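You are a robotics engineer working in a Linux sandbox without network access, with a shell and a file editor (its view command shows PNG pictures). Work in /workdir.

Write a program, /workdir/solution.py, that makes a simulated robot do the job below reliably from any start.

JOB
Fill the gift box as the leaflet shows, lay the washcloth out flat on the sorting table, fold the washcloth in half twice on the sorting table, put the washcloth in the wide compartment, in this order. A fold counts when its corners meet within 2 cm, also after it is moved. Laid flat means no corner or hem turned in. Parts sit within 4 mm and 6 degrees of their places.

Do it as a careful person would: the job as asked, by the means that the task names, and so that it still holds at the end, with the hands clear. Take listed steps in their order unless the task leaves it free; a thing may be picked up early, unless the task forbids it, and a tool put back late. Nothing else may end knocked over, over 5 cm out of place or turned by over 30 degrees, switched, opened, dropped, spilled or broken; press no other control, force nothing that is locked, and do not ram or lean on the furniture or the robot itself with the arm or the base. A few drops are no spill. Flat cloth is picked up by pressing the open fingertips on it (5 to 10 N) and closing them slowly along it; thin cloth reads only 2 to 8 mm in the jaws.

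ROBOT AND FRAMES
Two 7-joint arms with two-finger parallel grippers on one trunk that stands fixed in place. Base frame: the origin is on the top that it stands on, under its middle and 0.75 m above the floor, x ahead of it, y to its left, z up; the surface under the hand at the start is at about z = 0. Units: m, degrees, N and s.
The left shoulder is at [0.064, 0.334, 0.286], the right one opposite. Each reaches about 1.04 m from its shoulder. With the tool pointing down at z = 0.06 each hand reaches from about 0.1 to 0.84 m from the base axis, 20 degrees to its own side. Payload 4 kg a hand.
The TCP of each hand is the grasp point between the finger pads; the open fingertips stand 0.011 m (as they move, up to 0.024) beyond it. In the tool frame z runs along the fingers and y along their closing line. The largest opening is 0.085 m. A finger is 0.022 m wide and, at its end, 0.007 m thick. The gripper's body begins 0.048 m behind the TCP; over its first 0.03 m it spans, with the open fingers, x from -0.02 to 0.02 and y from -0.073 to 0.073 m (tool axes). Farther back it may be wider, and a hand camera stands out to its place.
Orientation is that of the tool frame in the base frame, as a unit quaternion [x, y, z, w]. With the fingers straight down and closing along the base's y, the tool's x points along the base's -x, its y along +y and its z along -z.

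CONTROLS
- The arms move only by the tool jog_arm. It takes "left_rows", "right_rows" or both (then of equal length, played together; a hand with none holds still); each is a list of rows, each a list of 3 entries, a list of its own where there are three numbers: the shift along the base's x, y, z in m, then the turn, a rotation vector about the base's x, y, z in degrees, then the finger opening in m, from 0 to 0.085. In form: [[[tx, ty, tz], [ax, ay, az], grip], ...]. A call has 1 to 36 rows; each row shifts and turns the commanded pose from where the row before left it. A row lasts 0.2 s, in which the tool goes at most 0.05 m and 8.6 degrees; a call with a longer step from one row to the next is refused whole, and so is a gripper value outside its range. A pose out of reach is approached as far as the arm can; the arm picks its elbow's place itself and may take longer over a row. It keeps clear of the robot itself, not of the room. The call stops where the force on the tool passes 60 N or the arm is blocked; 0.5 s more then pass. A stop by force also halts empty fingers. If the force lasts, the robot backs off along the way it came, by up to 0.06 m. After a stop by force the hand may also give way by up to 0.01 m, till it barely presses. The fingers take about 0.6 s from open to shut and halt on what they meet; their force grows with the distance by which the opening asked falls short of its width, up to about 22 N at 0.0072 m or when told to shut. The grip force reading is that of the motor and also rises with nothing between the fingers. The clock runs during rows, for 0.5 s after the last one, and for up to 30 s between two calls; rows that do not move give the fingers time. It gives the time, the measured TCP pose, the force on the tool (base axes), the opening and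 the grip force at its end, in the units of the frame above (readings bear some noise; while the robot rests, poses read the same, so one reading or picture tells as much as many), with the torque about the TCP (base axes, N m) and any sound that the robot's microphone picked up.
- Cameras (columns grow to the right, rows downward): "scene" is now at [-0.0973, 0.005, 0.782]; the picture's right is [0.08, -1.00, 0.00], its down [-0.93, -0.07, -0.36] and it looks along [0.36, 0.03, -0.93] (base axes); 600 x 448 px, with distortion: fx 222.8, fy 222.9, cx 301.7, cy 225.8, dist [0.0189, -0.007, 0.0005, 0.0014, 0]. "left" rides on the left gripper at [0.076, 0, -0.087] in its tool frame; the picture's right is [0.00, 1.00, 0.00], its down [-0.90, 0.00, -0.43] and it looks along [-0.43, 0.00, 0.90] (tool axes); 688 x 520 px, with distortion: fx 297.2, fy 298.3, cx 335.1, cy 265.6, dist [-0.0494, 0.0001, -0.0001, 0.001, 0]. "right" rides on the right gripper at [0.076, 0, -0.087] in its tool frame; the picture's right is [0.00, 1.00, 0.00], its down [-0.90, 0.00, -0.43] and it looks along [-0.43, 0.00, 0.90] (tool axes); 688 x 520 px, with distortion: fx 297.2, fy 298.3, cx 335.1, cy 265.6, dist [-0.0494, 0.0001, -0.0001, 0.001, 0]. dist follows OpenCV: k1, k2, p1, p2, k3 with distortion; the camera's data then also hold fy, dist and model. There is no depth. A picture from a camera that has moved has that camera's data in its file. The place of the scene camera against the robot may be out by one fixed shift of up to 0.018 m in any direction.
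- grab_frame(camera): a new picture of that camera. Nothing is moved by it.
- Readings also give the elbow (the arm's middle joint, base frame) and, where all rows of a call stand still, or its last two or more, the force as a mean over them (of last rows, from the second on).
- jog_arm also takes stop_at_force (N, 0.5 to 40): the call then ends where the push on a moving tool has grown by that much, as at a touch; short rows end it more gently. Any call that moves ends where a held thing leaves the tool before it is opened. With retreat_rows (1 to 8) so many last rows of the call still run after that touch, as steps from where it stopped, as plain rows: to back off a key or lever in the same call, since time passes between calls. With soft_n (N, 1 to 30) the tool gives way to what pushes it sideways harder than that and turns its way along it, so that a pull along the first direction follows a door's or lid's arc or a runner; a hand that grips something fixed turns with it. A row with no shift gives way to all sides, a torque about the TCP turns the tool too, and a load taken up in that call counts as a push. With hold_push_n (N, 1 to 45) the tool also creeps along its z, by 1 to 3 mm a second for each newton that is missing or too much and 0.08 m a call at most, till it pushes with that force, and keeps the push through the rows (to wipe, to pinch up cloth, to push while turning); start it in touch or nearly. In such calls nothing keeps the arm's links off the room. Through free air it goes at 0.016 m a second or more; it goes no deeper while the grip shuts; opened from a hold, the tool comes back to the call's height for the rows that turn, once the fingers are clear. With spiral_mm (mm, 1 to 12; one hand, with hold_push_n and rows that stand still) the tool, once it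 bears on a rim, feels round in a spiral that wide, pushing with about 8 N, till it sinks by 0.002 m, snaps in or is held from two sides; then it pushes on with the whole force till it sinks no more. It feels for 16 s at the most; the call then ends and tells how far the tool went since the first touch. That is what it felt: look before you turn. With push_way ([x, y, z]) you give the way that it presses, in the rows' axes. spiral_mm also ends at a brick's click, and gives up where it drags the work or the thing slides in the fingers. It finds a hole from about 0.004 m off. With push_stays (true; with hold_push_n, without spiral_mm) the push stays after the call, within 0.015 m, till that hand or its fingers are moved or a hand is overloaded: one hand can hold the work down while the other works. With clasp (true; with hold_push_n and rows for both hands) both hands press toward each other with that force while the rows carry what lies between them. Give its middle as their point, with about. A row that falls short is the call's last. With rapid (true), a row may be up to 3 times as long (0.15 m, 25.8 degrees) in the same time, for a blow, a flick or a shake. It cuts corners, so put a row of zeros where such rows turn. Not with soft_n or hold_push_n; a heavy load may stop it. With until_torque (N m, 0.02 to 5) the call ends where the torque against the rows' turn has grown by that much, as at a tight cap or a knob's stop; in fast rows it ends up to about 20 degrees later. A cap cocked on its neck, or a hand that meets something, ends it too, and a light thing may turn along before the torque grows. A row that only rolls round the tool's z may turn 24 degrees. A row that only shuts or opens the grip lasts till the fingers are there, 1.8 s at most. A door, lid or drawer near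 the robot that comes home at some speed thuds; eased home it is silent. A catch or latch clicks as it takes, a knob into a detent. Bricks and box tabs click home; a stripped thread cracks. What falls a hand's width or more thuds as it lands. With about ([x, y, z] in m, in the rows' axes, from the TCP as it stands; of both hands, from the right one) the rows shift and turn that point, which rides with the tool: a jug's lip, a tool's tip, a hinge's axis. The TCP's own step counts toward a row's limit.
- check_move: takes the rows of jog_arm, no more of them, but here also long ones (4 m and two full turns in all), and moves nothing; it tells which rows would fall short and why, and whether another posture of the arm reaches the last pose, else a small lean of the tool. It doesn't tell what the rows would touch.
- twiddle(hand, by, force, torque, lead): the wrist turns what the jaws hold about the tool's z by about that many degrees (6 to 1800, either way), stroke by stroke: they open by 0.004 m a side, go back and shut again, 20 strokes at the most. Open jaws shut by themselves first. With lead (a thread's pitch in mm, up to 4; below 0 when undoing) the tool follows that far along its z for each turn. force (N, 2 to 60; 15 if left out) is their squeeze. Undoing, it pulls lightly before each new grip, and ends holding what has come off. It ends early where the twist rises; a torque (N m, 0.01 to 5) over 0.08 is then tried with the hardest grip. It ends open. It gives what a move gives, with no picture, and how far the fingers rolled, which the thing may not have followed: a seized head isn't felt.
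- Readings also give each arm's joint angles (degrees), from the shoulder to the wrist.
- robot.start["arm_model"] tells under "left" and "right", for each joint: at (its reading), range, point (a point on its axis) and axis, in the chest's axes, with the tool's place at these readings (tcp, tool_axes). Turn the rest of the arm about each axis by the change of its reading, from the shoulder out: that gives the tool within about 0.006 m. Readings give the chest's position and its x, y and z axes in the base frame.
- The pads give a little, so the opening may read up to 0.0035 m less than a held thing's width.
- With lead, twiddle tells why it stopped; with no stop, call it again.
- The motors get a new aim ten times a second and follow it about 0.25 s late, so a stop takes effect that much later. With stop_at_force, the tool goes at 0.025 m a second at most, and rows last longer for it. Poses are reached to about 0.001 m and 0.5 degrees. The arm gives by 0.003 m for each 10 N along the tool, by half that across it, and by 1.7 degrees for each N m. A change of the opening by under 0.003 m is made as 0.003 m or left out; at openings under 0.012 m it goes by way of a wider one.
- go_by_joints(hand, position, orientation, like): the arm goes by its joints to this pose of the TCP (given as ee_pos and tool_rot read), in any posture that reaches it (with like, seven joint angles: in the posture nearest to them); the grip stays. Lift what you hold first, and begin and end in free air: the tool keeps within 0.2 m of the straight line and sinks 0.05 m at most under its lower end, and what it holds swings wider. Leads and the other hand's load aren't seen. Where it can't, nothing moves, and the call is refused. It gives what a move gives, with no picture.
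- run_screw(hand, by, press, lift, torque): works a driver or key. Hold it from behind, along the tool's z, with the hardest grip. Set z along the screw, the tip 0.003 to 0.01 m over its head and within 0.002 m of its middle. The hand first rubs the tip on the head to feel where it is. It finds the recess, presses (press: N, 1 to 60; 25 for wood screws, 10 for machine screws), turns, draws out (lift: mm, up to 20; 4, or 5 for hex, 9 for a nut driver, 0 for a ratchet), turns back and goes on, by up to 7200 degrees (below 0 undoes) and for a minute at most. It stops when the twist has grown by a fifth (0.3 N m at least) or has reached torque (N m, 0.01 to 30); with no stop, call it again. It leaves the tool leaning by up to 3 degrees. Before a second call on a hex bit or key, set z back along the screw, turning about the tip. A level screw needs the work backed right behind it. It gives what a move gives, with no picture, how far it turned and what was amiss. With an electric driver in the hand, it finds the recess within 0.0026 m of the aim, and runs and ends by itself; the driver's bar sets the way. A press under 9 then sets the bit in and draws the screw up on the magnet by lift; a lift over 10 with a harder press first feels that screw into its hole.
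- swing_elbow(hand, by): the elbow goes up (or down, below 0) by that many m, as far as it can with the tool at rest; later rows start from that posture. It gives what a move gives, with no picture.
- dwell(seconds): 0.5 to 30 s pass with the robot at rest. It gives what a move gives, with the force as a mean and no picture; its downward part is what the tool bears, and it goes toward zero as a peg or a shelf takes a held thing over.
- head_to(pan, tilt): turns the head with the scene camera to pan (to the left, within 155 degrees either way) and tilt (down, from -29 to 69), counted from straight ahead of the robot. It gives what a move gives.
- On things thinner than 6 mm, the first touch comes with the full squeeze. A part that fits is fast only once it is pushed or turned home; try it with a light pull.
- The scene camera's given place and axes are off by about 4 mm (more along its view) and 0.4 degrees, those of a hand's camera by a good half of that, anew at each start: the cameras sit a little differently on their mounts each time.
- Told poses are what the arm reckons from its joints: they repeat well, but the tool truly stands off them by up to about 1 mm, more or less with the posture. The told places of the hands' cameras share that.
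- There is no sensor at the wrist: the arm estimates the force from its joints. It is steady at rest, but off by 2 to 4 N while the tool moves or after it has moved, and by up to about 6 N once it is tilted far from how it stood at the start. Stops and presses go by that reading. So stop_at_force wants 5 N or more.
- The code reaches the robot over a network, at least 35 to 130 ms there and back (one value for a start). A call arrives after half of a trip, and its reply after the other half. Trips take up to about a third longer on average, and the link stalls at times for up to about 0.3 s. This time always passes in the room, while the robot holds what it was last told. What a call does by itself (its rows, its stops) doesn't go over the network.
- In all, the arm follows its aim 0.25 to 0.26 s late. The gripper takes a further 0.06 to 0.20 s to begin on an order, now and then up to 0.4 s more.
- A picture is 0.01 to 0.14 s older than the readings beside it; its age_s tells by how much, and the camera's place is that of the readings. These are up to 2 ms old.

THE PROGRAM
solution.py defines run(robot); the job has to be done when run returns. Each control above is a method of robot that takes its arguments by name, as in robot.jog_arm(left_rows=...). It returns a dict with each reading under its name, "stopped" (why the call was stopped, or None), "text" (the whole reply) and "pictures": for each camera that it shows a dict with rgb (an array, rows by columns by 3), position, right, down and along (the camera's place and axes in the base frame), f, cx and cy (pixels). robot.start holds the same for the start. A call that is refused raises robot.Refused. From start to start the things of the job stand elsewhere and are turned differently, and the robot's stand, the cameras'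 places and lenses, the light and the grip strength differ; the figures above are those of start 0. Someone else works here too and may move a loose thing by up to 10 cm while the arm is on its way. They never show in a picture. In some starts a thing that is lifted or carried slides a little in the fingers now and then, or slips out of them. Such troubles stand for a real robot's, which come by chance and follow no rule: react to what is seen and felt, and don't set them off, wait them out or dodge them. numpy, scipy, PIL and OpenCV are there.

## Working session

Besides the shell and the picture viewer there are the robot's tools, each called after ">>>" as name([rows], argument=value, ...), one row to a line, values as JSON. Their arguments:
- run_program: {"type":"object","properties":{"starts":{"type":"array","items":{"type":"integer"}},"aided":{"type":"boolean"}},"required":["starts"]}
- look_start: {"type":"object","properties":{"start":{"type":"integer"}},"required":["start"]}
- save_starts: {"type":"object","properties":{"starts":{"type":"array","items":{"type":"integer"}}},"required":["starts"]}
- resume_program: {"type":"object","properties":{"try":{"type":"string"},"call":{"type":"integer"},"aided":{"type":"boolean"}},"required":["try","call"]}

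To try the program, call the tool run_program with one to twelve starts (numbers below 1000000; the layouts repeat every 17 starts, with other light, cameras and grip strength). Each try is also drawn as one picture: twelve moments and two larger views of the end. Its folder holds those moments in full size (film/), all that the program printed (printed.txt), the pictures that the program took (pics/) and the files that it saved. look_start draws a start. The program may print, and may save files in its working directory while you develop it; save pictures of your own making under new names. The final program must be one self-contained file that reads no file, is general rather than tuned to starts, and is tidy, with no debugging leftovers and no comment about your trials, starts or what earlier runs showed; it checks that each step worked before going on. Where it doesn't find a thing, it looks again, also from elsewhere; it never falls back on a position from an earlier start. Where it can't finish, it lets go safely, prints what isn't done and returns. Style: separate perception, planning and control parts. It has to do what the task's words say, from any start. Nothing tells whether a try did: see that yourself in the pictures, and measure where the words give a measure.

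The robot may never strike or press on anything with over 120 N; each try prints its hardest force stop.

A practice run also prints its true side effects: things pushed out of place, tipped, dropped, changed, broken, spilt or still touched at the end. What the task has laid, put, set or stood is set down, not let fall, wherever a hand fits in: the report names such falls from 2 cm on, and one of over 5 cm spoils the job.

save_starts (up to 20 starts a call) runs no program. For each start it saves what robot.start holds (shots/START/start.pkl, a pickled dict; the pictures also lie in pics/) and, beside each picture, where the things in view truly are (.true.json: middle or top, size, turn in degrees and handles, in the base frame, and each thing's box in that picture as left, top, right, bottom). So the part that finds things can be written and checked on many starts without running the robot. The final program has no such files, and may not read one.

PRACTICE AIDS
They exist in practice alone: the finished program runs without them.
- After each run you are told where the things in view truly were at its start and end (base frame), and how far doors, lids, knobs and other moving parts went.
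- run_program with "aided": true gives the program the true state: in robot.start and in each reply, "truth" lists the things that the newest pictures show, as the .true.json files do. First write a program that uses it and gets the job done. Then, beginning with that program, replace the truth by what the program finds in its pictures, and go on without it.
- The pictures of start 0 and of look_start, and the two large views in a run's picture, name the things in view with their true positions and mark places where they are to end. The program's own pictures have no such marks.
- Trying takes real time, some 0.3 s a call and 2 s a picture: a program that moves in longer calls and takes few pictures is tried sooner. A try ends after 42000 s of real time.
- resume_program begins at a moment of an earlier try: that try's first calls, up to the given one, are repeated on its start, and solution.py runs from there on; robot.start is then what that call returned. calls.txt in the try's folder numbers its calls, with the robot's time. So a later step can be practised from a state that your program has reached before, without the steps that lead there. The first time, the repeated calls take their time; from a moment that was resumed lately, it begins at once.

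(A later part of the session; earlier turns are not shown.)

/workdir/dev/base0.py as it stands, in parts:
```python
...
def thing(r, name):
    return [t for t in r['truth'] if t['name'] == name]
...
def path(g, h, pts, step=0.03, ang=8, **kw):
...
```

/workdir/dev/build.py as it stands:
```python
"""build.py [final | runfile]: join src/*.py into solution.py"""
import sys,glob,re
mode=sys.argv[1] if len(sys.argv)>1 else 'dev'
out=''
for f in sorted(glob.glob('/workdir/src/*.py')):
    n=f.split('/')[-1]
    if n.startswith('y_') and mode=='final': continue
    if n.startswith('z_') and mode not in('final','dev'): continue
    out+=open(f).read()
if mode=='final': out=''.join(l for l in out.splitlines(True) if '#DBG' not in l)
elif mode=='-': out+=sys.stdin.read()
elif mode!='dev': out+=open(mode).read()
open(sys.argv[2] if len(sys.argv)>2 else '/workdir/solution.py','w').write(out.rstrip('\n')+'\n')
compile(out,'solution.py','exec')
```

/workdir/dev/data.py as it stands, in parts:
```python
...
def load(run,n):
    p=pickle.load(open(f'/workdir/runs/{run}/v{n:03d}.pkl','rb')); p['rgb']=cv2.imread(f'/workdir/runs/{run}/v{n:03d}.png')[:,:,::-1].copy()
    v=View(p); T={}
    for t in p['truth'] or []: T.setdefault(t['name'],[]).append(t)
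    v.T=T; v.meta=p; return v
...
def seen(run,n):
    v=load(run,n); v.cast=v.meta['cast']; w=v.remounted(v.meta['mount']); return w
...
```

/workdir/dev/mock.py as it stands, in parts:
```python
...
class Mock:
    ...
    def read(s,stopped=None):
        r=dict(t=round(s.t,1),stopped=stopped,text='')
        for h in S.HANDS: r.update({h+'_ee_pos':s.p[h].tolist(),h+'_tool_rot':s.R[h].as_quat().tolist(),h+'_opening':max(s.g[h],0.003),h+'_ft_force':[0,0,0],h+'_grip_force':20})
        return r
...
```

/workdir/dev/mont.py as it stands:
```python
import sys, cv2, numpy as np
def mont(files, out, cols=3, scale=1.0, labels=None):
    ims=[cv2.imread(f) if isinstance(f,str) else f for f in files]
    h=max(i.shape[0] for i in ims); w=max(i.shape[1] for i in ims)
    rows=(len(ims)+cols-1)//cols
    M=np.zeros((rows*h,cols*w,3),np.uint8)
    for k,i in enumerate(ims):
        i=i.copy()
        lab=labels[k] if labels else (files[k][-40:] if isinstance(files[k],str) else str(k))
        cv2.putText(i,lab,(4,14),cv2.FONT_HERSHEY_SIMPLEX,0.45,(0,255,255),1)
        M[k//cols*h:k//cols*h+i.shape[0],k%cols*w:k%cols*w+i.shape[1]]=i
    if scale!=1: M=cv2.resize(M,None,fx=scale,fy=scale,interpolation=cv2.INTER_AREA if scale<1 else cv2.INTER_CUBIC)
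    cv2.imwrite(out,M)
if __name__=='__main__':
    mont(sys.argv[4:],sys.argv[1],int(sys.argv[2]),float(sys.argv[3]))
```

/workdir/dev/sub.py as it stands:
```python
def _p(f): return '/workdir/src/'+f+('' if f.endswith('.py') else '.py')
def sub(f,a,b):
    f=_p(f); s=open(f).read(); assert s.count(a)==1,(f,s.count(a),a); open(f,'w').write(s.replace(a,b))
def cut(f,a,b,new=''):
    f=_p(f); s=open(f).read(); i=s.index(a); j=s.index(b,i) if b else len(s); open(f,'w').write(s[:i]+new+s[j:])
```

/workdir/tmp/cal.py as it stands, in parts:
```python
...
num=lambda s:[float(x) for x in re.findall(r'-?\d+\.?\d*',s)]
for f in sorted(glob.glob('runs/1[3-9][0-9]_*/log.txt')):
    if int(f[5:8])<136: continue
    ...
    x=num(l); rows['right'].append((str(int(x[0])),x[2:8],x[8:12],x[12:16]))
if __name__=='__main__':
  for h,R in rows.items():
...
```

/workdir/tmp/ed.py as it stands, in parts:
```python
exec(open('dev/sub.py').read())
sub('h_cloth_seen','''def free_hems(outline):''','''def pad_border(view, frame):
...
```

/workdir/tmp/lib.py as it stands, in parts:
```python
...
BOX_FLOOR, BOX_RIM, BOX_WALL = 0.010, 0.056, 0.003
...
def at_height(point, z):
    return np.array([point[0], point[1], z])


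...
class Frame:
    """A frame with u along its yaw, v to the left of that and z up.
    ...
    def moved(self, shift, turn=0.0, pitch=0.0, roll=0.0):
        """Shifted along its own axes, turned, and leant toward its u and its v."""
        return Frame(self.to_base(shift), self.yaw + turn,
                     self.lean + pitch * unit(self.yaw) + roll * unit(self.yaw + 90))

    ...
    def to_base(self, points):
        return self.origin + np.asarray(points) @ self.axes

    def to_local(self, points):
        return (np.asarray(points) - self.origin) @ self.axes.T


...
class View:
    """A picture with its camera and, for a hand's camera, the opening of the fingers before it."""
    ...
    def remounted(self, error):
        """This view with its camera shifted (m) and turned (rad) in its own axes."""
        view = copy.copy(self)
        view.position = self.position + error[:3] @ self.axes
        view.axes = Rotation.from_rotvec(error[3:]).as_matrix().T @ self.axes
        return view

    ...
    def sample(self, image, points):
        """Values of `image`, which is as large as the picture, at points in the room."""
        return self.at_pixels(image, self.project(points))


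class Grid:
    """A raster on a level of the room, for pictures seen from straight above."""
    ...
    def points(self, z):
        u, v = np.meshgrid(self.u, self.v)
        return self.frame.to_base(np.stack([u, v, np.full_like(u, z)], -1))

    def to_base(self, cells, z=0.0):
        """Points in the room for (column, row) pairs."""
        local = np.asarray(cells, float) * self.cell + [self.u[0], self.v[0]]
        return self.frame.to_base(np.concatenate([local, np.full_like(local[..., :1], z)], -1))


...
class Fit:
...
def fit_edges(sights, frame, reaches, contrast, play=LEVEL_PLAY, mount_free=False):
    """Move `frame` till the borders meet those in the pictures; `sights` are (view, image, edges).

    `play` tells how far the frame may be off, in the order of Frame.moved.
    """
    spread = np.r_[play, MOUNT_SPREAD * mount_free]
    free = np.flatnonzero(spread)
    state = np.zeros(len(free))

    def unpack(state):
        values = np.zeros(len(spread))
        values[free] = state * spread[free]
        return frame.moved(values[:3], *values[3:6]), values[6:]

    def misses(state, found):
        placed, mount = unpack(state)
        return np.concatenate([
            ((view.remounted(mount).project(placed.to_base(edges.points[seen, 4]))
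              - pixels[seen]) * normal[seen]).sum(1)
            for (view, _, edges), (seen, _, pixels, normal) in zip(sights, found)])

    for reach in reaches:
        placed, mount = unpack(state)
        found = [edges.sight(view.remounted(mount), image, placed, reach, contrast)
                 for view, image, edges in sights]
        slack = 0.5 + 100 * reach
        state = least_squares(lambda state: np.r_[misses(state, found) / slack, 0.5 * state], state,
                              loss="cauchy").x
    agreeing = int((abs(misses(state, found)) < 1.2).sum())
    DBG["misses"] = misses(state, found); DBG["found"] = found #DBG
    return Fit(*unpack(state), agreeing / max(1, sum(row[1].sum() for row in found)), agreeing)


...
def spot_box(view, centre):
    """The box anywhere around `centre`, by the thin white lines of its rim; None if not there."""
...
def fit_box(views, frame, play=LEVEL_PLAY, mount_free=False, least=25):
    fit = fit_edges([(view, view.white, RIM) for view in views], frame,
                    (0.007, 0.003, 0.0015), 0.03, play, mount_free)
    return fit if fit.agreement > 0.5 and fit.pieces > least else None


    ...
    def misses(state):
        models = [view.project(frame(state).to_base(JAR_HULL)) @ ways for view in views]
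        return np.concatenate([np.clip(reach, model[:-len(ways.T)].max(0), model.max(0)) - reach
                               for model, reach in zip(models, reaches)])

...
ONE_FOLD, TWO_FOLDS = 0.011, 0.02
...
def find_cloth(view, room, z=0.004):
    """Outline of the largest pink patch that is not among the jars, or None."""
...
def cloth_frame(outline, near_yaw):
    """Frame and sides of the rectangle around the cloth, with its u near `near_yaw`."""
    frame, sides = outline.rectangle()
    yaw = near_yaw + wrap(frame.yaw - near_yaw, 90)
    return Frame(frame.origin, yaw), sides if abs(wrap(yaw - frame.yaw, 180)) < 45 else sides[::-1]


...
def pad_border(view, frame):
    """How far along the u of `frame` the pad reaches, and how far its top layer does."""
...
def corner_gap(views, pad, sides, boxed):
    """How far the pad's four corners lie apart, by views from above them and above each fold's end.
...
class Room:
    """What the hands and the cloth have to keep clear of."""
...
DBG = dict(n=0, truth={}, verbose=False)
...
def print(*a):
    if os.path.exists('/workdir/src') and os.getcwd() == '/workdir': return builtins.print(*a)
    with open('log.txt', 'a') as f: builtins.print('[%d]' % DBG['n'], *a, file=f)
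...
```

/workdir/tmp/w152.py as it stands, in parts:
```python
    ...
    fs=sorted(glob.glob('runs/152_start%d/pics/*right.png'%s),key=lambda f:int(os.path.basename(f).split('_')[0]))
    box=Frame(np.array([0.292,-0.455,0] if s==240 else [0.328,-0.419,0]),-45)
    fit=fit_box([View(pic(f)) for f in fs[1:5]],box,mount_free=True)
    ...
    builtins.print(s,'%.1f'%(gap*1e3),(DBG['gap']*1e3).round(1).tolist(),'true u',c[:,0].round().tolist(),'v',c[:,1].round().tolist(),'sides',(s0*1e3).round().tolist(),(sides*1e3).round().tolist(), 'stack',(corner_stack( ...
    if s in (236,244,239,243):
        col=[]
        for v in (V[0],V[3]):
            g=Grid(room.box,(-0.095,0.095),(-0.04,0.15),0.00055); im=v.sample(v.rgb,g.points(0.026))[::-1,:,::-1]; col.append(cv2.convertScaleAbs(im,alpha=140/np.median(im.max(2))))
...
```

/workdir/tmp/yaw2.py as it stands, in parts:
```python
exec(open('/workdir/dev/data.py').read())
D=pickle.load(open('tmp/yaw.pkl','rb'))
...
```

```bash
cd /workdir; cat > tmp/e.py <<'E'
exec(open('dev/sub.py').read())
sub('e_shapes',"""    `play` tells how far the frame may be off, in the order of Frame.moved.
""","""    `play` tells how far the frame may be off, in the order of Frame.moved. The mount is held
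    more firmly, since a rolled camera looks much like a turned thing.
""")
sub('e_shapes',"""    state = np.zeros(len(free))
""","""    state, firmness = np.zeros(len(free)), np.where(free < len(play), 0.5, 3.0)
""")
sub('e_shapes',"""np.r_[misses(state, found) / slack, 0.5 * state], state,
                              loss""","""np.r_[misses(state, found) / slack, firmness * state],
                              state, loss""")
E
python3 tmp/e.py; sed -e 's/152/159/g' -e 's/\[0.292,-0.455,0\] if s==240/[0.258,-0.419,0] if s==258/' -e 's/(236,244,239,243)/(250,255,254,249)/' -e 's/(V\[0\],V\[3\])/(V[0],V[1],V[2])/' tmp/w152.py > tmp/w159.py; python3 tmp/w159.py | tee tmp/w159.txt
```

```text
247 15.7 [2.0, 17.5, 13.6, 146.5, 4.5, 132.0] true u [15.0, 13.0, 5.0, 17.0] v [6.0, 5.0, 5.0, 8.0] sides [148.0, 139.0] [147.0, 135.0] stack [-65.0, 125.0]
248 16.9 [1.0, 12.0, 13.3, 143.6, 6.5, 136.2] true u [13.0, 6.0, 7.0, 12.0] v [10.0, 8.0, 9.0, 16.0] sides [145.0, 139.0] [143.0, 137.0] stack [-62.0, 122.0]
249 10.5 [0.5, 10.0, 5.6, 138.8, 7.5, 137.2] true u [9.0, 3.0, 2.0, 11.0] v [11.0, 17.0, 12.0, 11.0] sides [144.0, 139.0] [141.0, 137.0] stack [-49.0, 124.0]
250 16.0 [1.0, 12.0, 12.4, 143.2, 6.5, 136.2] true u [9.0, 3.0, 2.0, 11.0] v [9.0, 14.0, 28.0, 9.0] sides [144.0, 138.0] [141.0, 138.0] stack [-62.0, 126.0]
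251 16.3 [3.0, 12.0, 15.1, 144.6, 9.0, 136.8] true u [15.0, 9.0, 4.0, 11.0] v [11.0, 20.0, 18.0, 11.0] sides [148.0, 141.0] [143.0, 142.0] stack [-60.0, 126.0]
252 15.8 [4.7, 20.5, 8.8, 145.6, 11.5, 138.0] true u [14.0, 23.0, 8.0, 22.0] v [15.0, 14.0, 15.0, 14.0] sides [148.0, 139.0] [146.0, 140.0] stack [-67.0, 115.0]
253 13.8 [4.0, 17.2, 6.1, 142.7, 14.0, 143.2] true u [6.0, 4.0, 6.0, 22.0] v [17.0, 17.0, 16.0, 15.0] sides [144.0, 139.0] [141.0, 143.0] stack [-57.0, 117.0]
254 14.0 [5.0, 17.2, 11.5, 145.4, 9.0, 140.7] true u [13.0, 5.0, 5.0, 17.0] v [10.0, 23.0, 11.0, 10.0] sides [152.0, 135.0] [145.0, 141.0] stack [-33.0, 130.0]
255 16.2 [9.0, 17.5, 21.2, 150.3, 7.0, 133.8] true u [34.0, 19.0, 11.0, 18.0] v [8.0, 13.0, 9.0, 8.0] sides [144.0, 143.0] [154.0, 136.0] stack [-62.0, 118.0]
256 13.1 [1.0, 12.0, 9.4, 141.7, 12.0, 141.6] true u [13.0, 6.0, 3.0, 15.0] v [14.0, 20.0, 15.0, 13.0] sides [149.0, 143.0] [142.0, 140.0] stack [-34.0, 129.0]
258 13.0 [1.0, 14.0, 7.5, 141.8, 9.5, 136.1] true u [13.0, 8.0, 2.0, 14.0] v [11.0, 17.0, 14.0, 11.0] sides [145.0, 140.0] [142.0, 140.0] stack [-56.0, 127.0]/workdir/tmp/w159.py:21: RuntimeWarning: divide by zero encountered in scalar divide
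  g=Grid(room.box,(-0.095,0.095),(-0.04,0.15),0.00055); im=v.sample(v.rgb,g.points(0.026))[::-1,:,::-1]; col.append(cv2.convertScaleAbs(im,alpha=140/np.median(im.max(2))))
```

View /workdir/tmp/a.png

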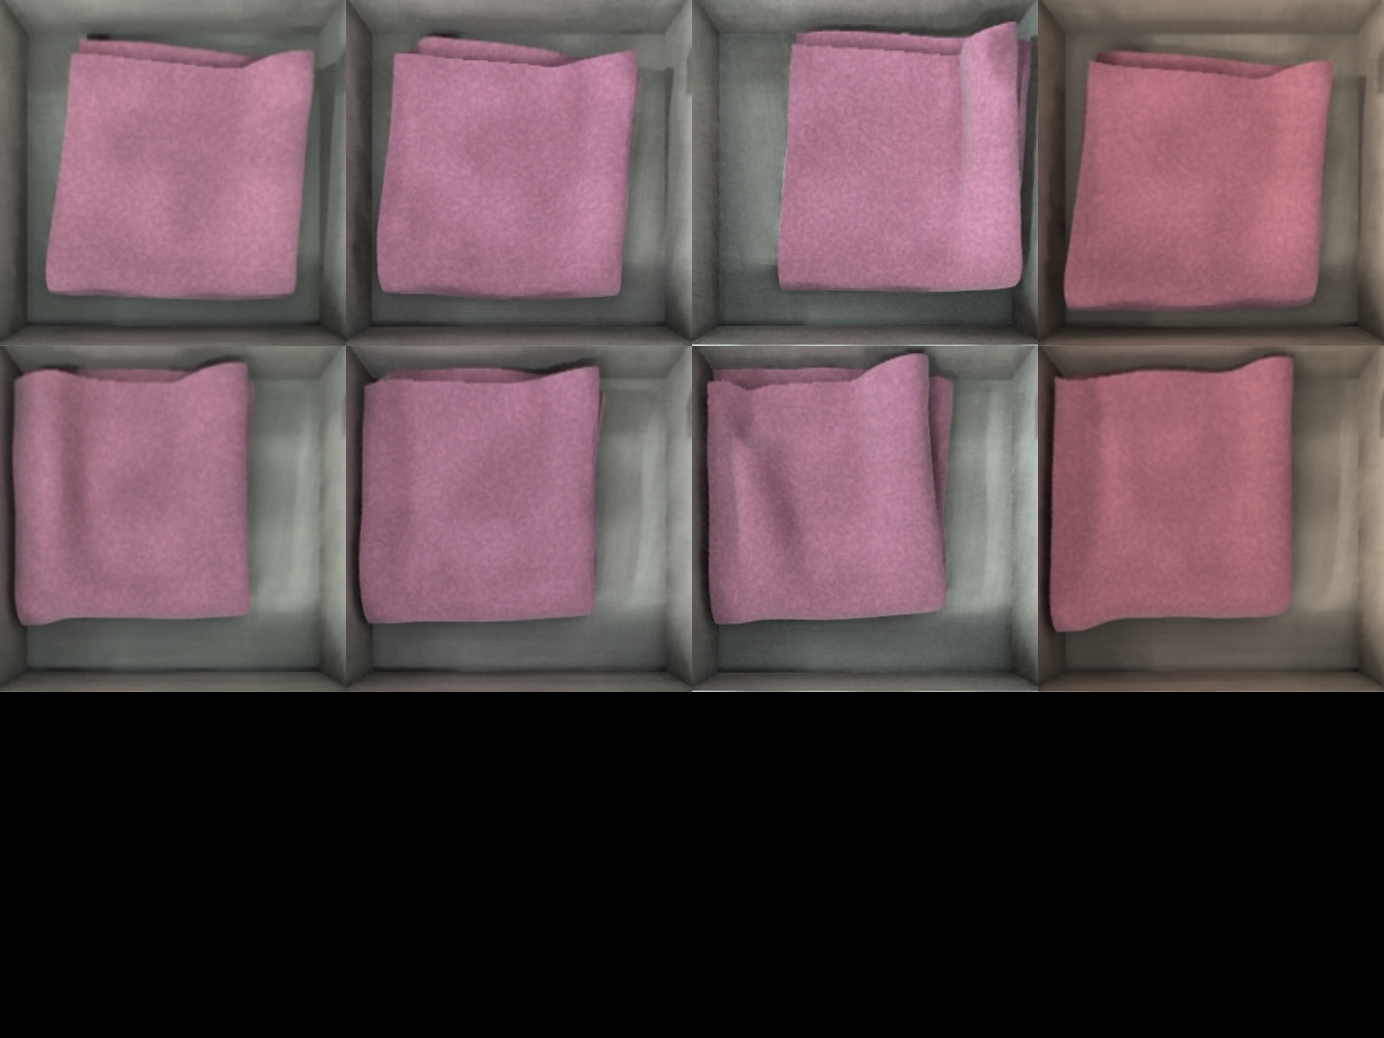

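```bash
cd /workdir; grep -l -i "tuck" tmp/*.py | grep -v -E "final|lib" | xargs ls -tr; for f in $(grep -l -i "tuck" tmp/r*.py | xargs ls -tr | tail -3); do echo "== $f"; cat $f; done; grep -l -E "TUCK|tuck" runs/*/log.txt | cut -d/ -f2 | cut -d_ -f1 | uniq -c; cat tmp/r41.py
```

```text
tmp/r9.py
tmp/r11.py
tmp/stats.py
tmp/pads2.py
tmp/pads3.py
== tmp/r9.py

def tuck(w, V):
    arms, room, box = w.arms, w.room, w.room.box
    for over in V["overs"]:
        arms.look("right"); C = box.to_local(true_corners()); m = C.mean(0)
        goal = np.array([-0.086 - over, -0.0325 - over, 0])
        def at(p, z): return wound("right", Pose.from_tip(box.at(p[0] + V["inset"], p[1] + V["inset"], BOX_FLOOR + z), box.yaw + V["yaw"], grip=V["grip"]))
        print("room", round(room.clearance(at(goal, V["z"]), inside=True), 3), "from", np.round(m, 3))
        w.travel("right", at(m, 0.06)); arms.go("right", at(m, V["z"]), step=0.012); F = arms.force("right")
        arms.go("right", at(goal, V["z"]), at(goal, V["z"]), step=0.006); arms.look("right")
        print("pushed", over, gaps().split("xy")[1], F, arms.force("right"))
        arms.go("right", at(goal, 0.03), at(goal, 0.09), step=0.012)
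        w.look_at("right", box.at(0, WIDE_MIDDLE), 0.25, (45, 135, 225))
        print("free", gaps().split("xy")[1], np.round(box.to_local(true_corners()[DBG["order"][0]]), 3).tolist(), ab(DBG["truth"]["gift box"][0]["centre"]))

def run(robot):
    run, V = variant(eval(open('/workdir/tmp/jobs').read()))
    arms, room, w = setup_from(robot, run)
    try:
        w.park("right"); o = w.survey("left", w.strip.at(0.05, 0.065), 0.26, 0.02); order_by_height()
        w.stow(o); tuck(w, V)
    except Exception:
        import traceback; print('CRASH', traceback.format_exc()[-300:])
== tmp/r11.py

def plan_stow2(room, pad, sides, V):
    box = room.box
    if V.get('edge', 'N') == 'N':
        pad, sides = Frame(pad.origin, pad.yaw + 90), sides[::-1]
    turn = wrap(box.yaw - pad.yaw)
    def way(pinch, aside):
        start, lean, v = pinch.pose(0.0).tip, unit(box.yaw) * -V.get('lean', 8), WIDE_MIDDLE + aside + V.get('dv', 0)
        marks = [(start + unit(pad.yaw) * along + UP * z, pinch.yaw, pinch.lean)
                 for along, z in ((0.0, 0.05), (0.0, 0.11), (0.0, 0.17))]
        marks += [(box.at(u, v, z), pinch.yaw + turn, lean) for u, z in V.get('path', (
            (-0.09, 0.165), (-0.06, 0.15), (-0.045, 0.125), (-0.01, 0.09), (0.013, 0.05),
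            (0.024, 0.027), (0.036, 0.022)))]
        poses = [plan_pose(room, "right", *mark, margin=-1) for mark in marks]
        return poses if all(poses) else None
    aside = V.get('aside', 0.035)
    d = V.get('d', 0.035)
    pinch = plan_pinch(room, "right", pad.at(sides[0] / 2, aside), pad.yaw + 180,
                       lambda pinch: way(pinch, aside), V.get('lean', 8), (0,), depth=d, opening=d + 0.014, height=0.05)
    print(pinch)
    poses = way(pinch, aside)
    end = poses[-1]
    undo = Pinch(end.tip + unit(box.yaw) * pinch.depth, box.yaw + 180, end.yaw, end.lean, pinch.depth)
    release = [undo.pose(opening, end.tip[2] + 0.1 * opening) for opening in (0.02, 0.028, 0.028)]
    return pinch, poses, release + [release[-1].raised(0.03), release[-1].raised(0.09)], turn

def rel(turn=0):
    C = np.array([ab(c) for c in true_corners()])[DBG['order']]; C[:, :2] -= C[0, :2]
    c, s = math.cos(math.radians(-turn)), math.sin(math.radians(-turn))
    C[:, :2] = C[:, :2] @ np.array([[c, s], [-s, c]])
    return fold_report()[0], (C * 1000).round().astype(int).tolist()

def run(robot):
    V = variant(eval(open('/workdir/tmp/jobs').read()))
    arms, room, w = setup_from(robot, V['run'], V.get('upto', 10 ** 6))
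    if V.get('room'): arms, room, w = setup_from(robot, V['room'])
    try:
        outline = w.survey("left", w.strip.at(0.035, 0.065), 0.26, TWO_FOLDS)
        order_by_height(); print('table', rel())
        w.park("left")
        pinch, poses, release, turn = plan_stow2(room, *cloth_frame(outline, w.strip.yaw), V)
        w.pinch("right", pinch, corner=False, z=TWO_FOLDS)
        arms.go("right", *poses[:3], step=0.02)
        arms.go("right", *poses[3:6], step=0.02)
        arms.go("right", *poses[6:], step=0.012)
        arms.go("right", *release)
        outline = find_cloth(w.view_compartment(), room, 0.024); log_outline(arms, "right", outline)
        print('STOWED', rel(turn), np.round(room.box.to_local(true_corners()).mean(0), 3).tolist())
        box = room.box
        local = box.to_local(outline.points)[:, :2] * (1, -1)
        near = np.linalg.norm(local - local[local.sum(1).argmin()], axis=1) < 0.035
        stack = (local[near].min(0) + (0.009, 0.005)) * (1, -1)
        print('stack', stack.round(3), np.round(cloth_frame(outline, box.yaw)[1], 3))
        def at(place, z): return wound("right", Pose.from_tip(box.at(place[0] + 0.055, place[1] - 0.05, BOX_FLOOR + z), box.yaw + 180, grip=0.03))
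        w.travel("right", at(stack, 0.06))
        for over in V.get('overs', (0.005,)):
            home = np.array([BOX_WALL - BOX_HALF[0] - over, stack[1]])
            arms.go("right", at(stack, 0.013), step=0.012)
            arms.go("right", at(home, 0.013), at(home, 0.013), step=0.006)
            arms.go("right", at(home, 0.03), at(home, 0.09), step=0.012)
            stack = home
            outline = find_cloth(w.view_compartment(), room, 0.024); log_outline(arms, "right", outline)
            print('TUCKED', over, rel(turn), np.round(room.box.to_local(true_corners()).mean(0), 3).tolist(), np.round(cloth_frame(outline, box.yaw)[1], 3))
    except Exception:
        import traceback; print('CRASH', traceback.format_exc()[-400:])
    print('end', arms.reading['t'])
      2 043
      1 089
      1 090
      1 091
      1 092
      1 093
      1 094
     10 113
def run(robot):
    arms, room = Arms(robot), Room()
    survey, box = Survey(arms, room), BoxWork(arms, room)
    try:
        box.fill(plan_parts(survey.explore(box.look_around)))
        print("BOX DONE", arms.reading["t"])
    except Exception as trouble:
        import traceback; print(traceback.format_exc()[-900:])
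```

```bash
cd /workdir; sed -n 1,145p src/j_room.py; grep -n "class Pose" -A62 src/b_geometry.py
```

```text
# ======================================================================================
# Planning: room and reach
# ======================================================================================

PARKED = {"left": Pose(np.array([0.42, 0.12, 0.38]), 150.0, np.zeros(3), WIDE_OPEN),
          "right": Pose(np.array([0.25, -0.7, 0.28]), 135.0, np.zeros(3), WIDE_OPEN)}


@lru_cache
def hand_hull(opening):
    """Points on the outside of the gripper, its camera and the wrist, in the tool frame."""
    tip, half = finger_length(opening), opening / 2
    edge = np.array([[0.011, half + 0.007, tip], [0.011, half + 0.012, tip - 0.036],
                     [0.02, half + 0.029, tip - 0.041], [0.02, 0.063 + half / 4, -0.055],
                     [0.02, 0.063 + half / 4, -0.065], [0.03, 0.045, -0.085]])
    finger = np.concatenate([np.linspace(a, b, count, endpoint=False)
                             for a, b, count in zip(edge, edge[1:], (8, 4, 4, 2, 4))] + [edge[-1:]])
    fingers = [finger * [x, y, 1] for x in (-1, -0.33, 0.33, 1) for y in (-1, 1)]
    blocks = [list(itertools.product(*sides)) for sides in (
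        ((0.064, 0.098), (-0.016, 0.016), (-0.113, -0.08)),
        ((-0.056, -0.028), (-0.02, 0.02), (-0.117, -0.08)),
        ((0.078,), (-0.046, 0, 0.046), (-0.166, -0.14)))]
    wrist = [unit(angle) * POST_RADIUS + UP * z for angle in range(0, 360, 45)
             for z in np.arange(-0.31, -0.09, 0.035)]
    return np.concatenate(fingers + blocks + [wrist])


def block_distance(points, low, high):
    beyond = np.maximum(np.subtract(low, points), np.subtract(points, high))
    return np.linalg.norm(np.maximum(beyond, 0), axis=-1) + np.minimum(beyond.max(-1), 0)


def post_distance(points, foot, radius, height):
    aside = np.linalg.norm(points[..., :2] - np.asarray(foot)[:2], axis=-1) - radius
    return np.maximum(aside, points[..., 2] - height)


class Room:
    """What the hands and the cloth have to keep clear of."""

    def __init__(self):
        self.leaflet = None
        self.box = None
        self.jars = {}
        self.partitions = []

    def move_box(self, box):
        """The jars share the board with the box."""
        self.jars = {colour: lid.carried(self.box, box) for colour, lid in self.jars.items()}
        self.box = box

    def note_packed(self, part):
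        top = part.goal(self.box)
        if part.colour:
            self.jars[part.colour] = top
        else:
            ends = [top.at(side * part.length / 2, 0) for side in (-1, 1)]
            self.partitions.append(tuple(self.box.to_local(ends)))

    def over_box(self, point):
        return (abs(self.box.to_local(point)[:2]) < BOX_HALF).all()

    def among_jars(self, point):
        u, v, _ = self.box.to_local(point)
        return abs(u) < BOX_HALF[0] + 0.03 and -BOX_HALF[1] - 0.06 < v < DIVIDER

    @staticmethod
    def to_robot(points, reserve):
        mast = np.minimum(post_distance(points, (0, 0), POST_RADIUS, 0.06),
                          block_distance(points, (-0.1, -0.028, 0.05), (0.066, 0.028, 0.1)))
        pole = block_distance(points, (-0.12, -0.025, 0.1), (0.015, 0.025, 0.6))
        return np.minimum.reduce([mast, pole] + [
            post_distance(points, SHOULDER[hand], POST_RADIUS, 0.33) - reserve for hand in HANDS])

    def to_leaflet(self, points):
        u, v, z = np.moveaxis(self.leaflet.to_local(points), -1, 0)
        front = (z * LEAFLET_RIDGE - v * LEAFLET_HEIGHT) / math.hypot(LEAFLET_RIDGE, LEAFLET_HEIGHT)
        faces = np.maximum.reduce([front, v - LEAFLET_DEPTH, z - LEAFLET_HEIGHT])
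        side = abs(u) - LEAFLET_HALF_WIDTH
        return np.where((side > 0) & (faces > 0), np.hypot(side, faces), np.maximum(side, faces))

    def to_box(self, points):
        local = self.box.to_local(points)
        return np.minimum(
            block_distance(local, (*-BOX_HALF, -1), (*BOX_HALF, BOX_RIM)),
            block_distance(local, (*(-BOX_HALF - 0.012), -1), (*(BOX_HALF + 0.012), 0.02)))

    def to_walls(self, points):
        """Distance to the open box: its floor, its walls and the strips that are in it."""
        local = self.box.to_local(points)
        ends = [(start, end) for start, end, _ in box_walls()] + self.partitions
        return np.minimum.reduce([local[..., 2] - BOX_FLOOR] + [
            block_distance(local, np.minimum(start, end) - [0.002, 0.002, 1],
                           np.maximum(start, end) + [0.002, 0.002, 0]) for start, end in ends])

    def distance(self, points, reserve=0.0, inside=False):
        points = np.asarray(points)
        distances = [self.to_robot(points, reserve)]
        if self.leaflet:
            distances.append(self.to_leaflet(points))
        if self.box:
            distances.append(self.to_walls(points) if inside else self.to_box(points))
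        for lid in self.jars.values():
            local = lid.to_local(points)
            distances += [np.maximum(post_distance(local, (0, 0), radius, top), -JAR_HEIGHT - local[..., 2])
                          for radius, top in ((LID_RADIUS + 0.001, 0.0), (JAR_RADIUS, -0.016))]
        return np.minimum.reduce(distances)

    def clearance(self, *poses, inside=False):
        """Least room around the hand; the robot keeps a reserve of its own from its posts."""
        hulls = [pose.p + hand_hull(pose.grip) @ pose.rot.T for pose in poses]
        return self.distance(np.concatenate(hulls), 0.013, inside).min()


def in_reach(hand, pose):
    """Whether the arm, elbow up, can take the pose with the yaw as it is counted."""
    wrist = wrist_of(pose)
    if not 0.252 < math.dist(wrist, SHOULDER[hand]) < UPPER_ARM + FOREARM - 0.008:
        return False
    forearm = (wrist - highest_elbow(hand, pose)) / FOREARM
    bend = math.degrees(math.acos(np.clip(forearm @ pose.rot[:, 2], -1, 1)))
    return bend < 114 and 10 < pose.yaw - wrist_bearing(hand, pose) < 350


def all_in_reach(hand, poses):
    """Whether the arm can also follow the ways from pose to pose."""
    return all(in_reach(hand, a.blend(b, share))
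               for a, b in zip(poses, poses[1:]) for share in np.linspace(0, 1, 7))


def leans(most, step=5):
    """Level lean vectors up to `most` degrees, the smallest first."""
    return [np.zeros(3)] + [unit(way) * size for size in range(step, most + 1, step)
                            for way in range(0, 360, 30)]


def plan_pose(room, hand, tip, yaw, lean=(0, 0, 0), grips=(0.0,), margin=0.008, most=40):
    """The pose nearest to the wanted lean that has its fingertips at `tip`, or None."""
    for extra in leans(most):
        poses = [Pose.from_tip(tip, yaw, extra + lean, grip) for grip in grips]
        if in_reach(hand, poses[0]) and room.clearance(*poses) > margin:
            return poses[0]
    return None


81:class Pose:
82-    """A hand that points down, turned by `yaw` and then leant, with its opening.
83-
84-    The camera sits on the side opposite to `yaw` and the fingers close square to it.
85-    `lean` is a level vector: the way the fingers point, as long as their angle.
86-    """
87-    p: np.ndarray
88-    yaw: float
89-    lean: np.ndarray = (0.0, 0.0, 0.0)
90-    grip: float = 0.0
91-
92-    @property
93-    def rot(self):
94-        tilt = Rotation.from_rotvec(np.cross(self.lean, UP), degrees=True)
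95-        turn = Rotation.from_euler("z", self.yaw, degrees=True)
96-        return (tilt * turn).as_matrix() @ np.diag([-1.0, 1.0, -1.0])
97-
98-    @property
99-    def tip(self):
100-        return self.p + self.rot[:, 2] * finger_length(self.grip)
101-
102-    @classmethod
103-    def from_tip(cls, tip, yaw, lean=(0.0, 0.0, 0.0), grip=0.0):
104-        pose = cls(np.asarray(tip, float), yaw, np.asarray(lean, float), grip)
105-        return pose.shifted(-pose.rot[:, 2] * finger_length(grip))
106-
107-    @classmethod
108-    def from_rotation(cls, p, rot, near_yaw, grip):
109-        way = rot[:, 2]
110-        lean = unit(bearing(way)) * math.degrees(math.acos(np.clip(-way[2], -1, 1)))
111-        upright = Rotation.from_rotvec(np.cross(UP, lean), degrees=True).apply(rot[:, 0])
112-        return cls(np.array(p, float), near_yaw + wrap(bearing(-upright) - near_yaw), lean, grip)
113-
114-    def shifted(self, by):
115-        return replace(self, p=self.p + by)
116-
117-    def raised(self, by):
118-        return self.shifted(UP * by)
119-
120-    def opened(self, grip):
121-        return replace(self, grip=grip)
122-
123-    def blend(self, other, share):
124-        def mix(a, b):
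125-            return (1 - share) * np.asarray(a) + share * np.asarray(b)
126-        return Pose(mix(self.p, other.p), float(mix(self.yaw, other.yaw)),
127-                    mix(self.lean, other.lean), other.grip)
128-
129-
130-def turn_between(a, b):
131-    return Rotation.from_matrix(b.rot @ a.rot.T).as_rotvec(degrees=True)
132-
133-
134-def wrist_of(pose):
135-    return pose.p - WRIST_TO_TCP * pose.rot[:, 2]
136-
137-
138-def highest_elbow(hand, pose):
139-    arm = wrist_of(pose) - SHOULDER[hand]
140-    length = np.linalg.norm(arm)
141-    along = arm / length
142-    across = UP - along * along[2]
143-    part = min(UPPER_ARM, (length ** 2 + UPPER_ARM ** 2 - FOREARM ** 2) / (2 * length))
```

```bash
cd /workdir; cat > tmp/pp.py <<'E'
exec(open('/workdir/dev/data.py').read())
import json,re
def pic(f):
    p=json.load(open(f[:-4]+'.json')); p['rgb']=cv2.imread(f)[:,:,::-1].copy(); return p
S=[]
for g in sorted(glob.glob('tmp/g1??.py')):
    r=g[5:8]; exec(open(g).read().split('S=.5')[0])
    for s in C:
        fs=sorted(glob.glob('runs/%s_start%d/pics/*right.png'%(r,s)),key=lambda f:int(os.path.basename(f).split('_')[0]))
        W=[View(pic(f)) for f in fs[1:5]]
        fit=fit_box(W,spot_box(W[0],(0.38,-0.5)).frame,mount_free=True)
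        V=[View(pic(f)).remounted(fit.mount) for f in fs[-5:]]
        c=np.array(C[s]); b,t=c[:,2].argmin(),c[:,2].argmax()
        o=[b,(b-1)%4,(b+2)%4,t] if (t-b)%4==1 else [b,(b+1)%4,(b+2)%4,t] if (t-b)%4==3 else np.argsort(c[:,2])
        S.append(dict(name=str(s),V=V,box=fit_box(V[1:2],fit.frame).frame,C=c[o]))
for f in sorted(glob.glob('runs/1[3-9][0-9]_*/log.txt')):
    r=f.split('/')[1]
    if int(r[:3])<136: continue
    for l in open(f):
        if 'GAP right' in l:
            n=int(l[1:l.index(']')]); V=[seen(r,k) for k in range(n-4,n+1)]; B=V[1].T['gift box'][0]
            o,y,_,c,_=pickle.load(open('runs/%s/g%03d.pkl'%(r,n),'rb'))
            S.append(dict(name=r[-3:],V=V,box=fit_box(V[1:2],Frame(at_height(B['centre'],0),B['yaw'])).frame,C=Frame(o,y).to_base(c/1e3)))
for d in S:
    d['L']=d['box'].to_local(d['C'])*1e3; d['ga']=np.ptp(d['L'][:,0]); d['gb']=np.ptp(d['L'][:,1]); d['g']=np.linalg.norm((d['L'][:,None]-d['L'])[...,:2],axis=2).max()
    d['room']=Room(); d['room'].box=d['box']
def tile(d,k):
    v=d['V'][k]; g=Grid(d['box'],(-0.095,0.095),(-0.025,0.15),0.00095); im=v.sample(v.rgb,g.points(0.026))[::-1,:,::-1]
    im=cv2.convertScaleAbs(np.maximum(im/np.median(im.max(2))*260-110,0)); cv2.putText(im,'%s %.0f %.0f'%(d['name'],d['ga'],d['gb']),(60,100),0,0.42,(0,255,255),1); return im
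if __name__=='__main__':
    S.sort(key=lambda d:-d['ga'])
    for k,n in ((0,'a'),(1,'b')):
        T=[tile(d,k) for d in S]; T+=[T[0]*0]*(-len(T)%7)
        cv2.imwrite('tmp/%s.png'%n,np.vstack([np.hstack(T[i:i+7]) for i in range(0,len(T),7)]))
E
time python3 tmp/pp.py
```

```text
real	0m15.727s
user	0m14.677s
sys	0m0.873s
```

View /workdir/tmp/a.png

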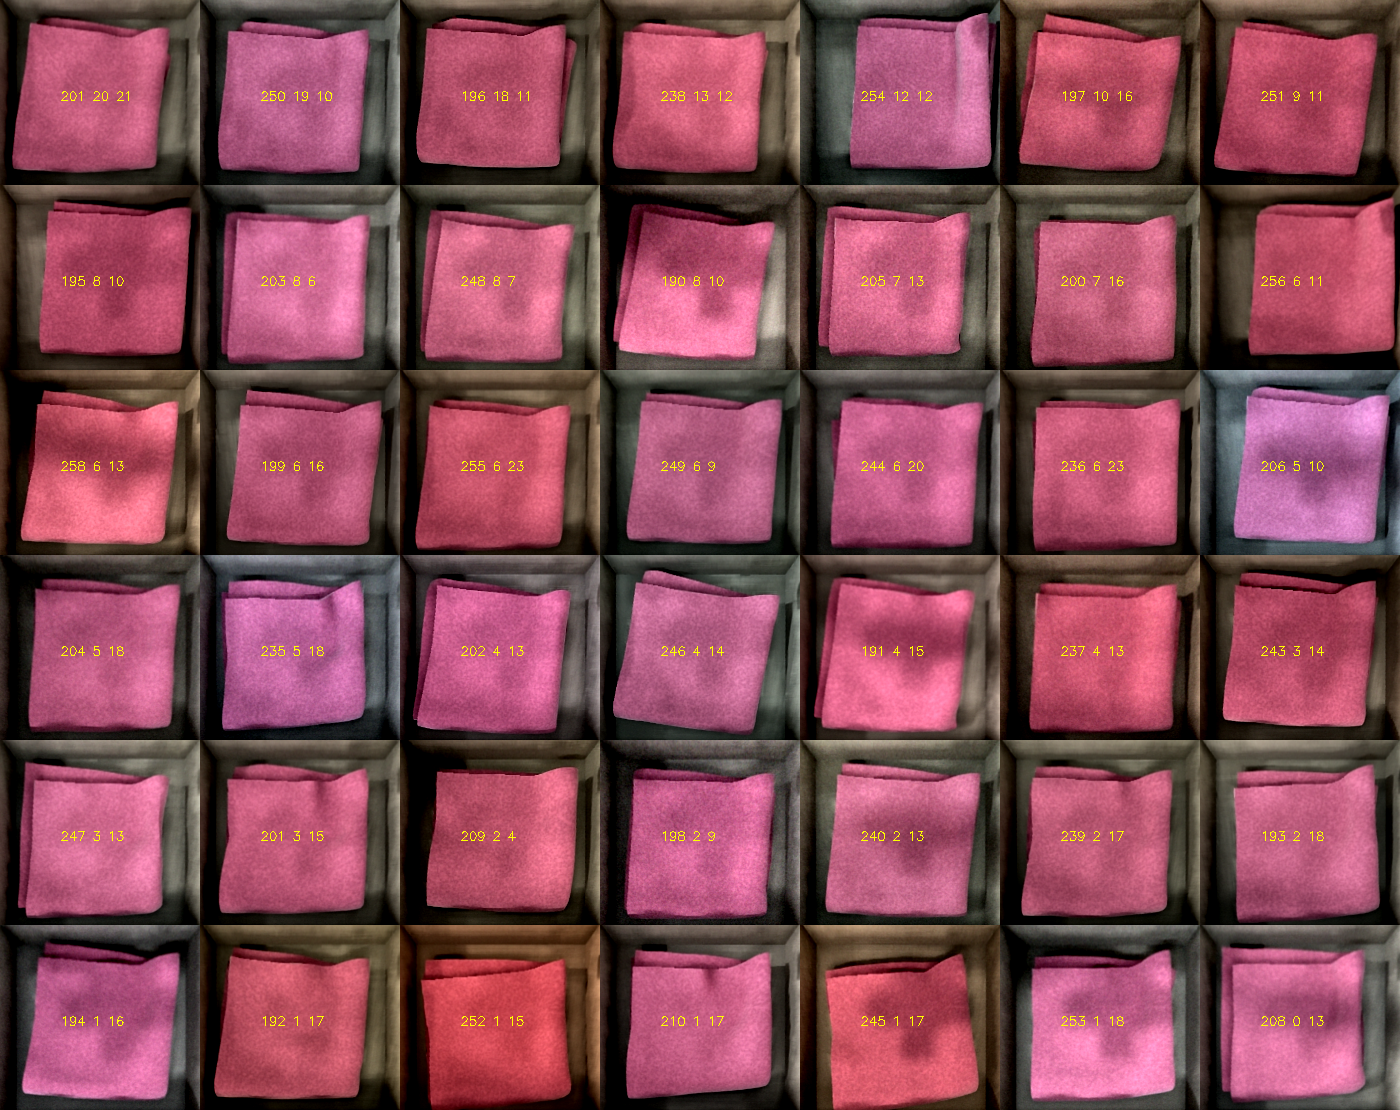

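View /workdir/tmp/b.png

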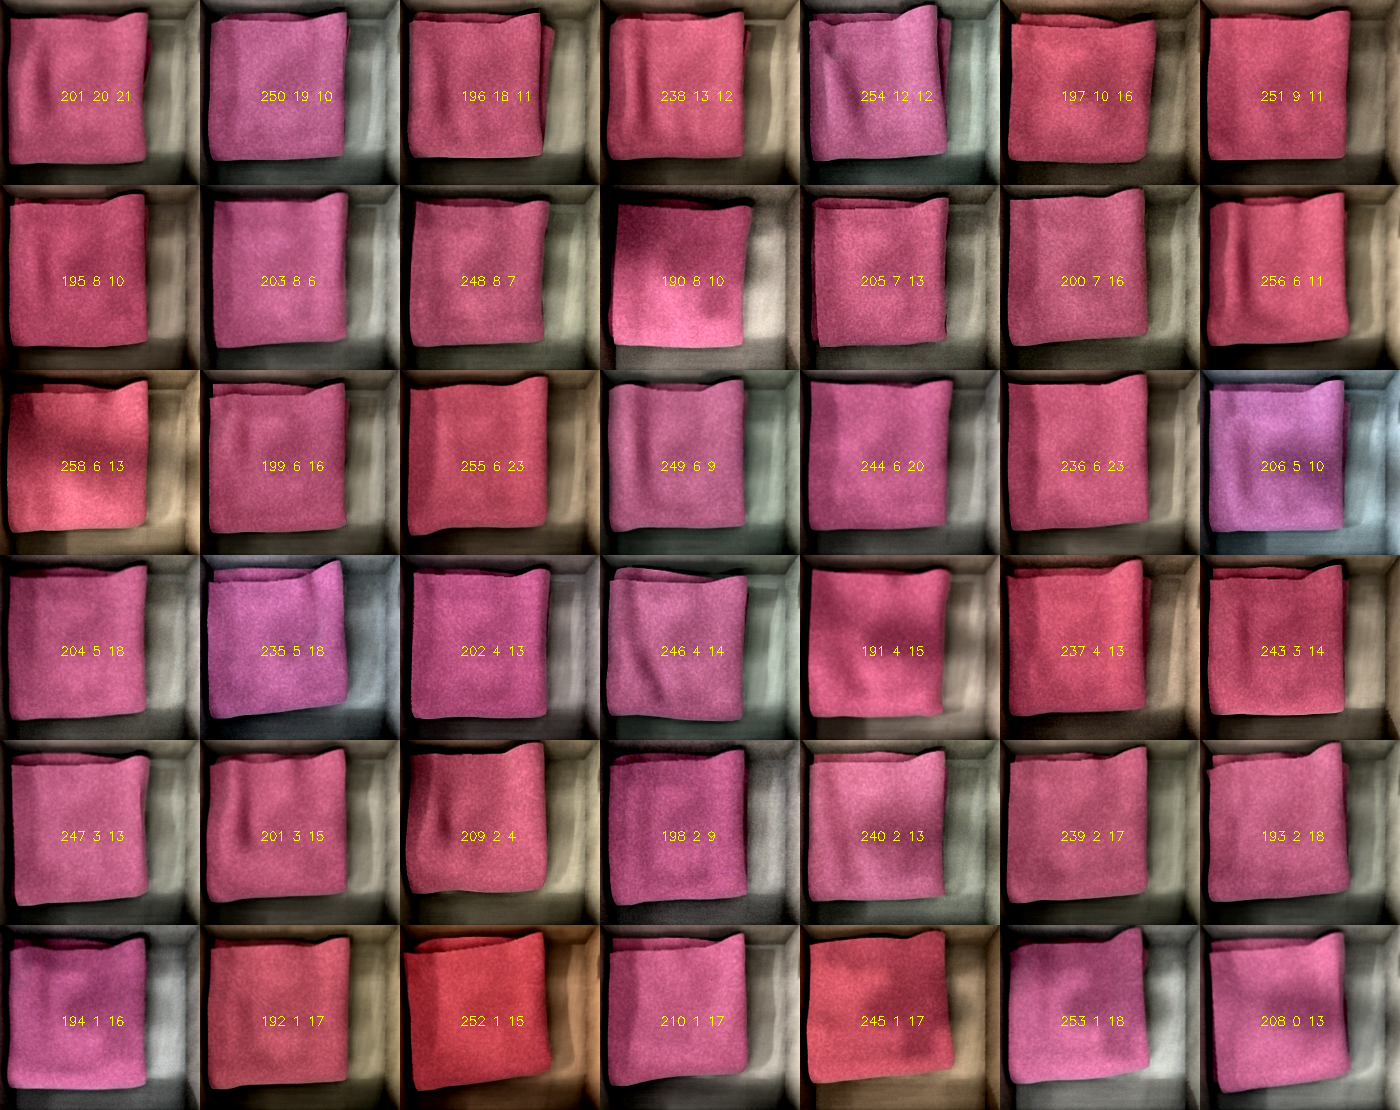

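```bash
cd /workdir; cat > tmp/pq.py <<'E'
__name__='x'; exec(open('tmp/pp.py').read())
R=[]
for d in S:
    V,room=d['V'],d['room']; f={}
    o=find_cloth(V[1],room,BOX_FLOOR+0.014); middle,sides=cloth_frame(o,room.box.yaw-90); pad=middle.moved((*(-sides/2),BOX_FLOOR+TWO_FOLDS-0.002))
    f['est']=corner_gap(V[2:],pad,sides,True)*1e3; la,top,bot,sec,fl,fi=DBG['gap']; c=pad.to_local(d['C'])*1e3
    f.update(la=la,top=top,sec=sec,fl=fl,fi=fi,c=c,name=d['name'],g=d['g'],ga=d['ga'])
    for v in (6,10,15,20,30): f['s%d'%v]=1e3*(sides[0]+pad_border(V[3],pad.moved((sides[0],(fl+v)/1e3,0)))[0])
    for v in (6,10,15): f['l%d'%v],f['t%d'%v]=(-1e3*x for x in pad_border(V[2],pad.moved((0,(fl+v)/1e3,0),180)))
    for u in (15,25,35,50): f['f%d'%u]=1e3*(sides[1]+pad_border(V[4],pad.moved(((la+u)/1e3,sides[1],0),90))[0])
    for k in (0,1):
        o=find_cloth(V[k],room,BOX_FLOOR+0.014); m,s=cloth_frame(o,room.box.yaw-90); L=m.to_local(o.points)[:,:2]
        near=np.linalg.norm(L-L[L.sum(1).argmin()],axis=1)<0.04; f['n%d'%k]=1e3*(L[near].sum(1).min()-L[near].min(0).sum())
        row=abs(L[:,0]-L[near,0].min()-0.03)<0.005; f['w%d'%k]=1e3*np.ptp(L[row,1])
        row=abs(L[:,1]-L[near,1].min()-0.018)<0.005; f['h%d'%k]=1e3*np.ptp(L[row,0])
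    R.append(f)
pickle.dump(R,open('tmp/pq.pkl','wb'))
E
python3 tmp/pq.py; cat > tmp/pr.py <<'E'
import pickle,numpy as np
R=pickle.load(open('tmp/pq.pkl','rb')); F={k:np.array([r[k] for r in R]) for k in R[0]}; globals().update(F)
y=c[:,0,0]-c[:,1:,0].min(1)
def reg(tag,y,*X):
    A=np.c_[(np.ones(len(y)),)+X]; k=np.linalg.lstsq(A,y,rcond=None)[0]; r=y-A@k; print(tag,k.round(2),'sd %.2f max %.1f'%(r.std(),r.max())); return A@k
reg('old',y,top-la,sec-la-140)
for v in (6,10,15,20,30): reg(v,y,top-la,F['s%d'%v]-la-140)
reg('t10',y,t10-l10,s10-l10-140)
p=reg('s10+h0',y,top-la,s10-la-140,h0-140)
p=2*(s10-131)-top-la
for k in np.argsort(-p)[:18]: print(name[k],'p %.1f true %.0f g %.1f'%(p[k],y[k],g[k]))
z=c[:,:,1].max(1)-c[:,:,1].min(1)
reg('old',z,fi-fl-126)
for u in (15,25,35,50): reg(u,z,F['f%d'%u]-fl-126)
reg('n0',z,fi-fl-126,n0); reg('n1',z,fi-fl-126,n1); reg('w0',z,fi-fl-126,w0-130)
for k in np.argsort(-z)[:8]: print(name[k],'z %.0f over %.1f %.1f n0 %.1f n1 %.1f w0 %.0f'%(z[k],fi[k]-fl[k]-126,f15[k]-fl[k]-126,n0[k],n1[k],w0[k]),c[k,:,1].round())
print(np.sort(n0).round(1)[-10:],np.sort(n1).round(1)[-10:])
E
python3 tmp/pr.py
```

```text
old [212490.77  -1115.69   1519.16] sd 3.68 max 8.9
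6 [ 1.8870e+01 -6.4274e+02  8.0000e-02] sd 5.00 max 10.0
10 [ 1.6700e+01 -6.0041e+02  2.2000e-01] sd 4.90 max 8.5
15 [  16.04 -801.61    0.87] sd 4.36 max 7.6
20 [  15.25 -822.84    1.02] sd 4.30 max 8.1
30 [  15.56 -790.09    0.92] sd 4.47 max 9.4
t10 [16.51 -0.55  0.24] sd 5.05 max 11.6
s10+h0 [ 1.5820e+01 -8.5898e+02  1.8000e-01  9.6000e-01] sd 4.14 max 8.3
255 p 44.7 true 23 g 22.7
204 p 34.7 true 18 g 17.8
254 p 30.7 true 8 g 17.0
236 p 29.8 true 23 g 23.6
194 p 29.8 true 16 g 15.6
195 p 28.5 true 10 g 13.0
193 p 28.3 true 7 g 17.7
237 p 27.7 true 5 g 12.8
199 p 27.7 true 8 g 16.3
201 p 27.4 true 20 g 27.0
206 p 26.5 true 9 g 10.4
243 p 26.4 true 3 g 14.1
235 p 25.5 true 13 g 17.7
240 p 25.3 true 6 g 13.6
198 p 25.0 true 6 g 9.2
192 p 24.8 true 17 g 17.0
244 p 24.7 true 20 g 20.6
251 p 24.1 true 11 g 13.3
old [89598.55   711.78] sd 4.15 max 12.7
15 [ 7.64 -0.16] sd 4.63 max 13.7
25 [ 7.72 -0.13] sd 4.66 max 13.3
35 [4.76 0.1 ] sd 4.66 max 13.5
50 [ 6.25 -0.01] sd 4.67 max 13.9
n0 [7.182537e+04 5.706300e+02 7.400000e-01] sd 3.55 max 9.9
n1 [8.759186e+04 6.958400e+02 8.000000e-02] sd 4.14 max 12.4
w0 [8.332691e+04 6.619700e+02 2.100000e-01] sd 4.12 max 13.1
201 z 20 over -125.9 8.7 n0 10.9 n1 5.5 w0 137 [ 9. 29. 14. 10.]
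250 z 19 over -125.9 8.0 n0 14.2 n1 12.8 w0 135 [ 9. 28. 14.  9.]
196 z 18 over -125.9 8.7 n0 15.4 n1 10.7 w0 142 [11. 26.  7.  7.]
238 z 14 over -125.9 5.9 n0 13.9 n1 14.6 w0 137 [11. 25. 13. 11.]
254 z 12 over -125.9 -1.3 n0 9.0 n1 7.5 w0 132 [10. 23. 11. 10.]
197 z 9 over -125.9 13.3 n0 12.3 n1 15.6 w0 143 [ 9.  7. 17. 12.]
251 z 9 over -125.9 11.8 n0 12.0 n1 9.9 w0 139 [11. 20. 18. 11.]
195 z 9 over -125.9 12.7 n0 8.3 n1 12.6 w0 138 [12. 21. 15. 12.]
[11.7 11.8 12.  12.3 13.2 13.9 14.2 14.2 15.3 15.4] [12.1 12.3 12.4 12.6 12.7 12.8 13.7 14.2 14.6 15.6]
```

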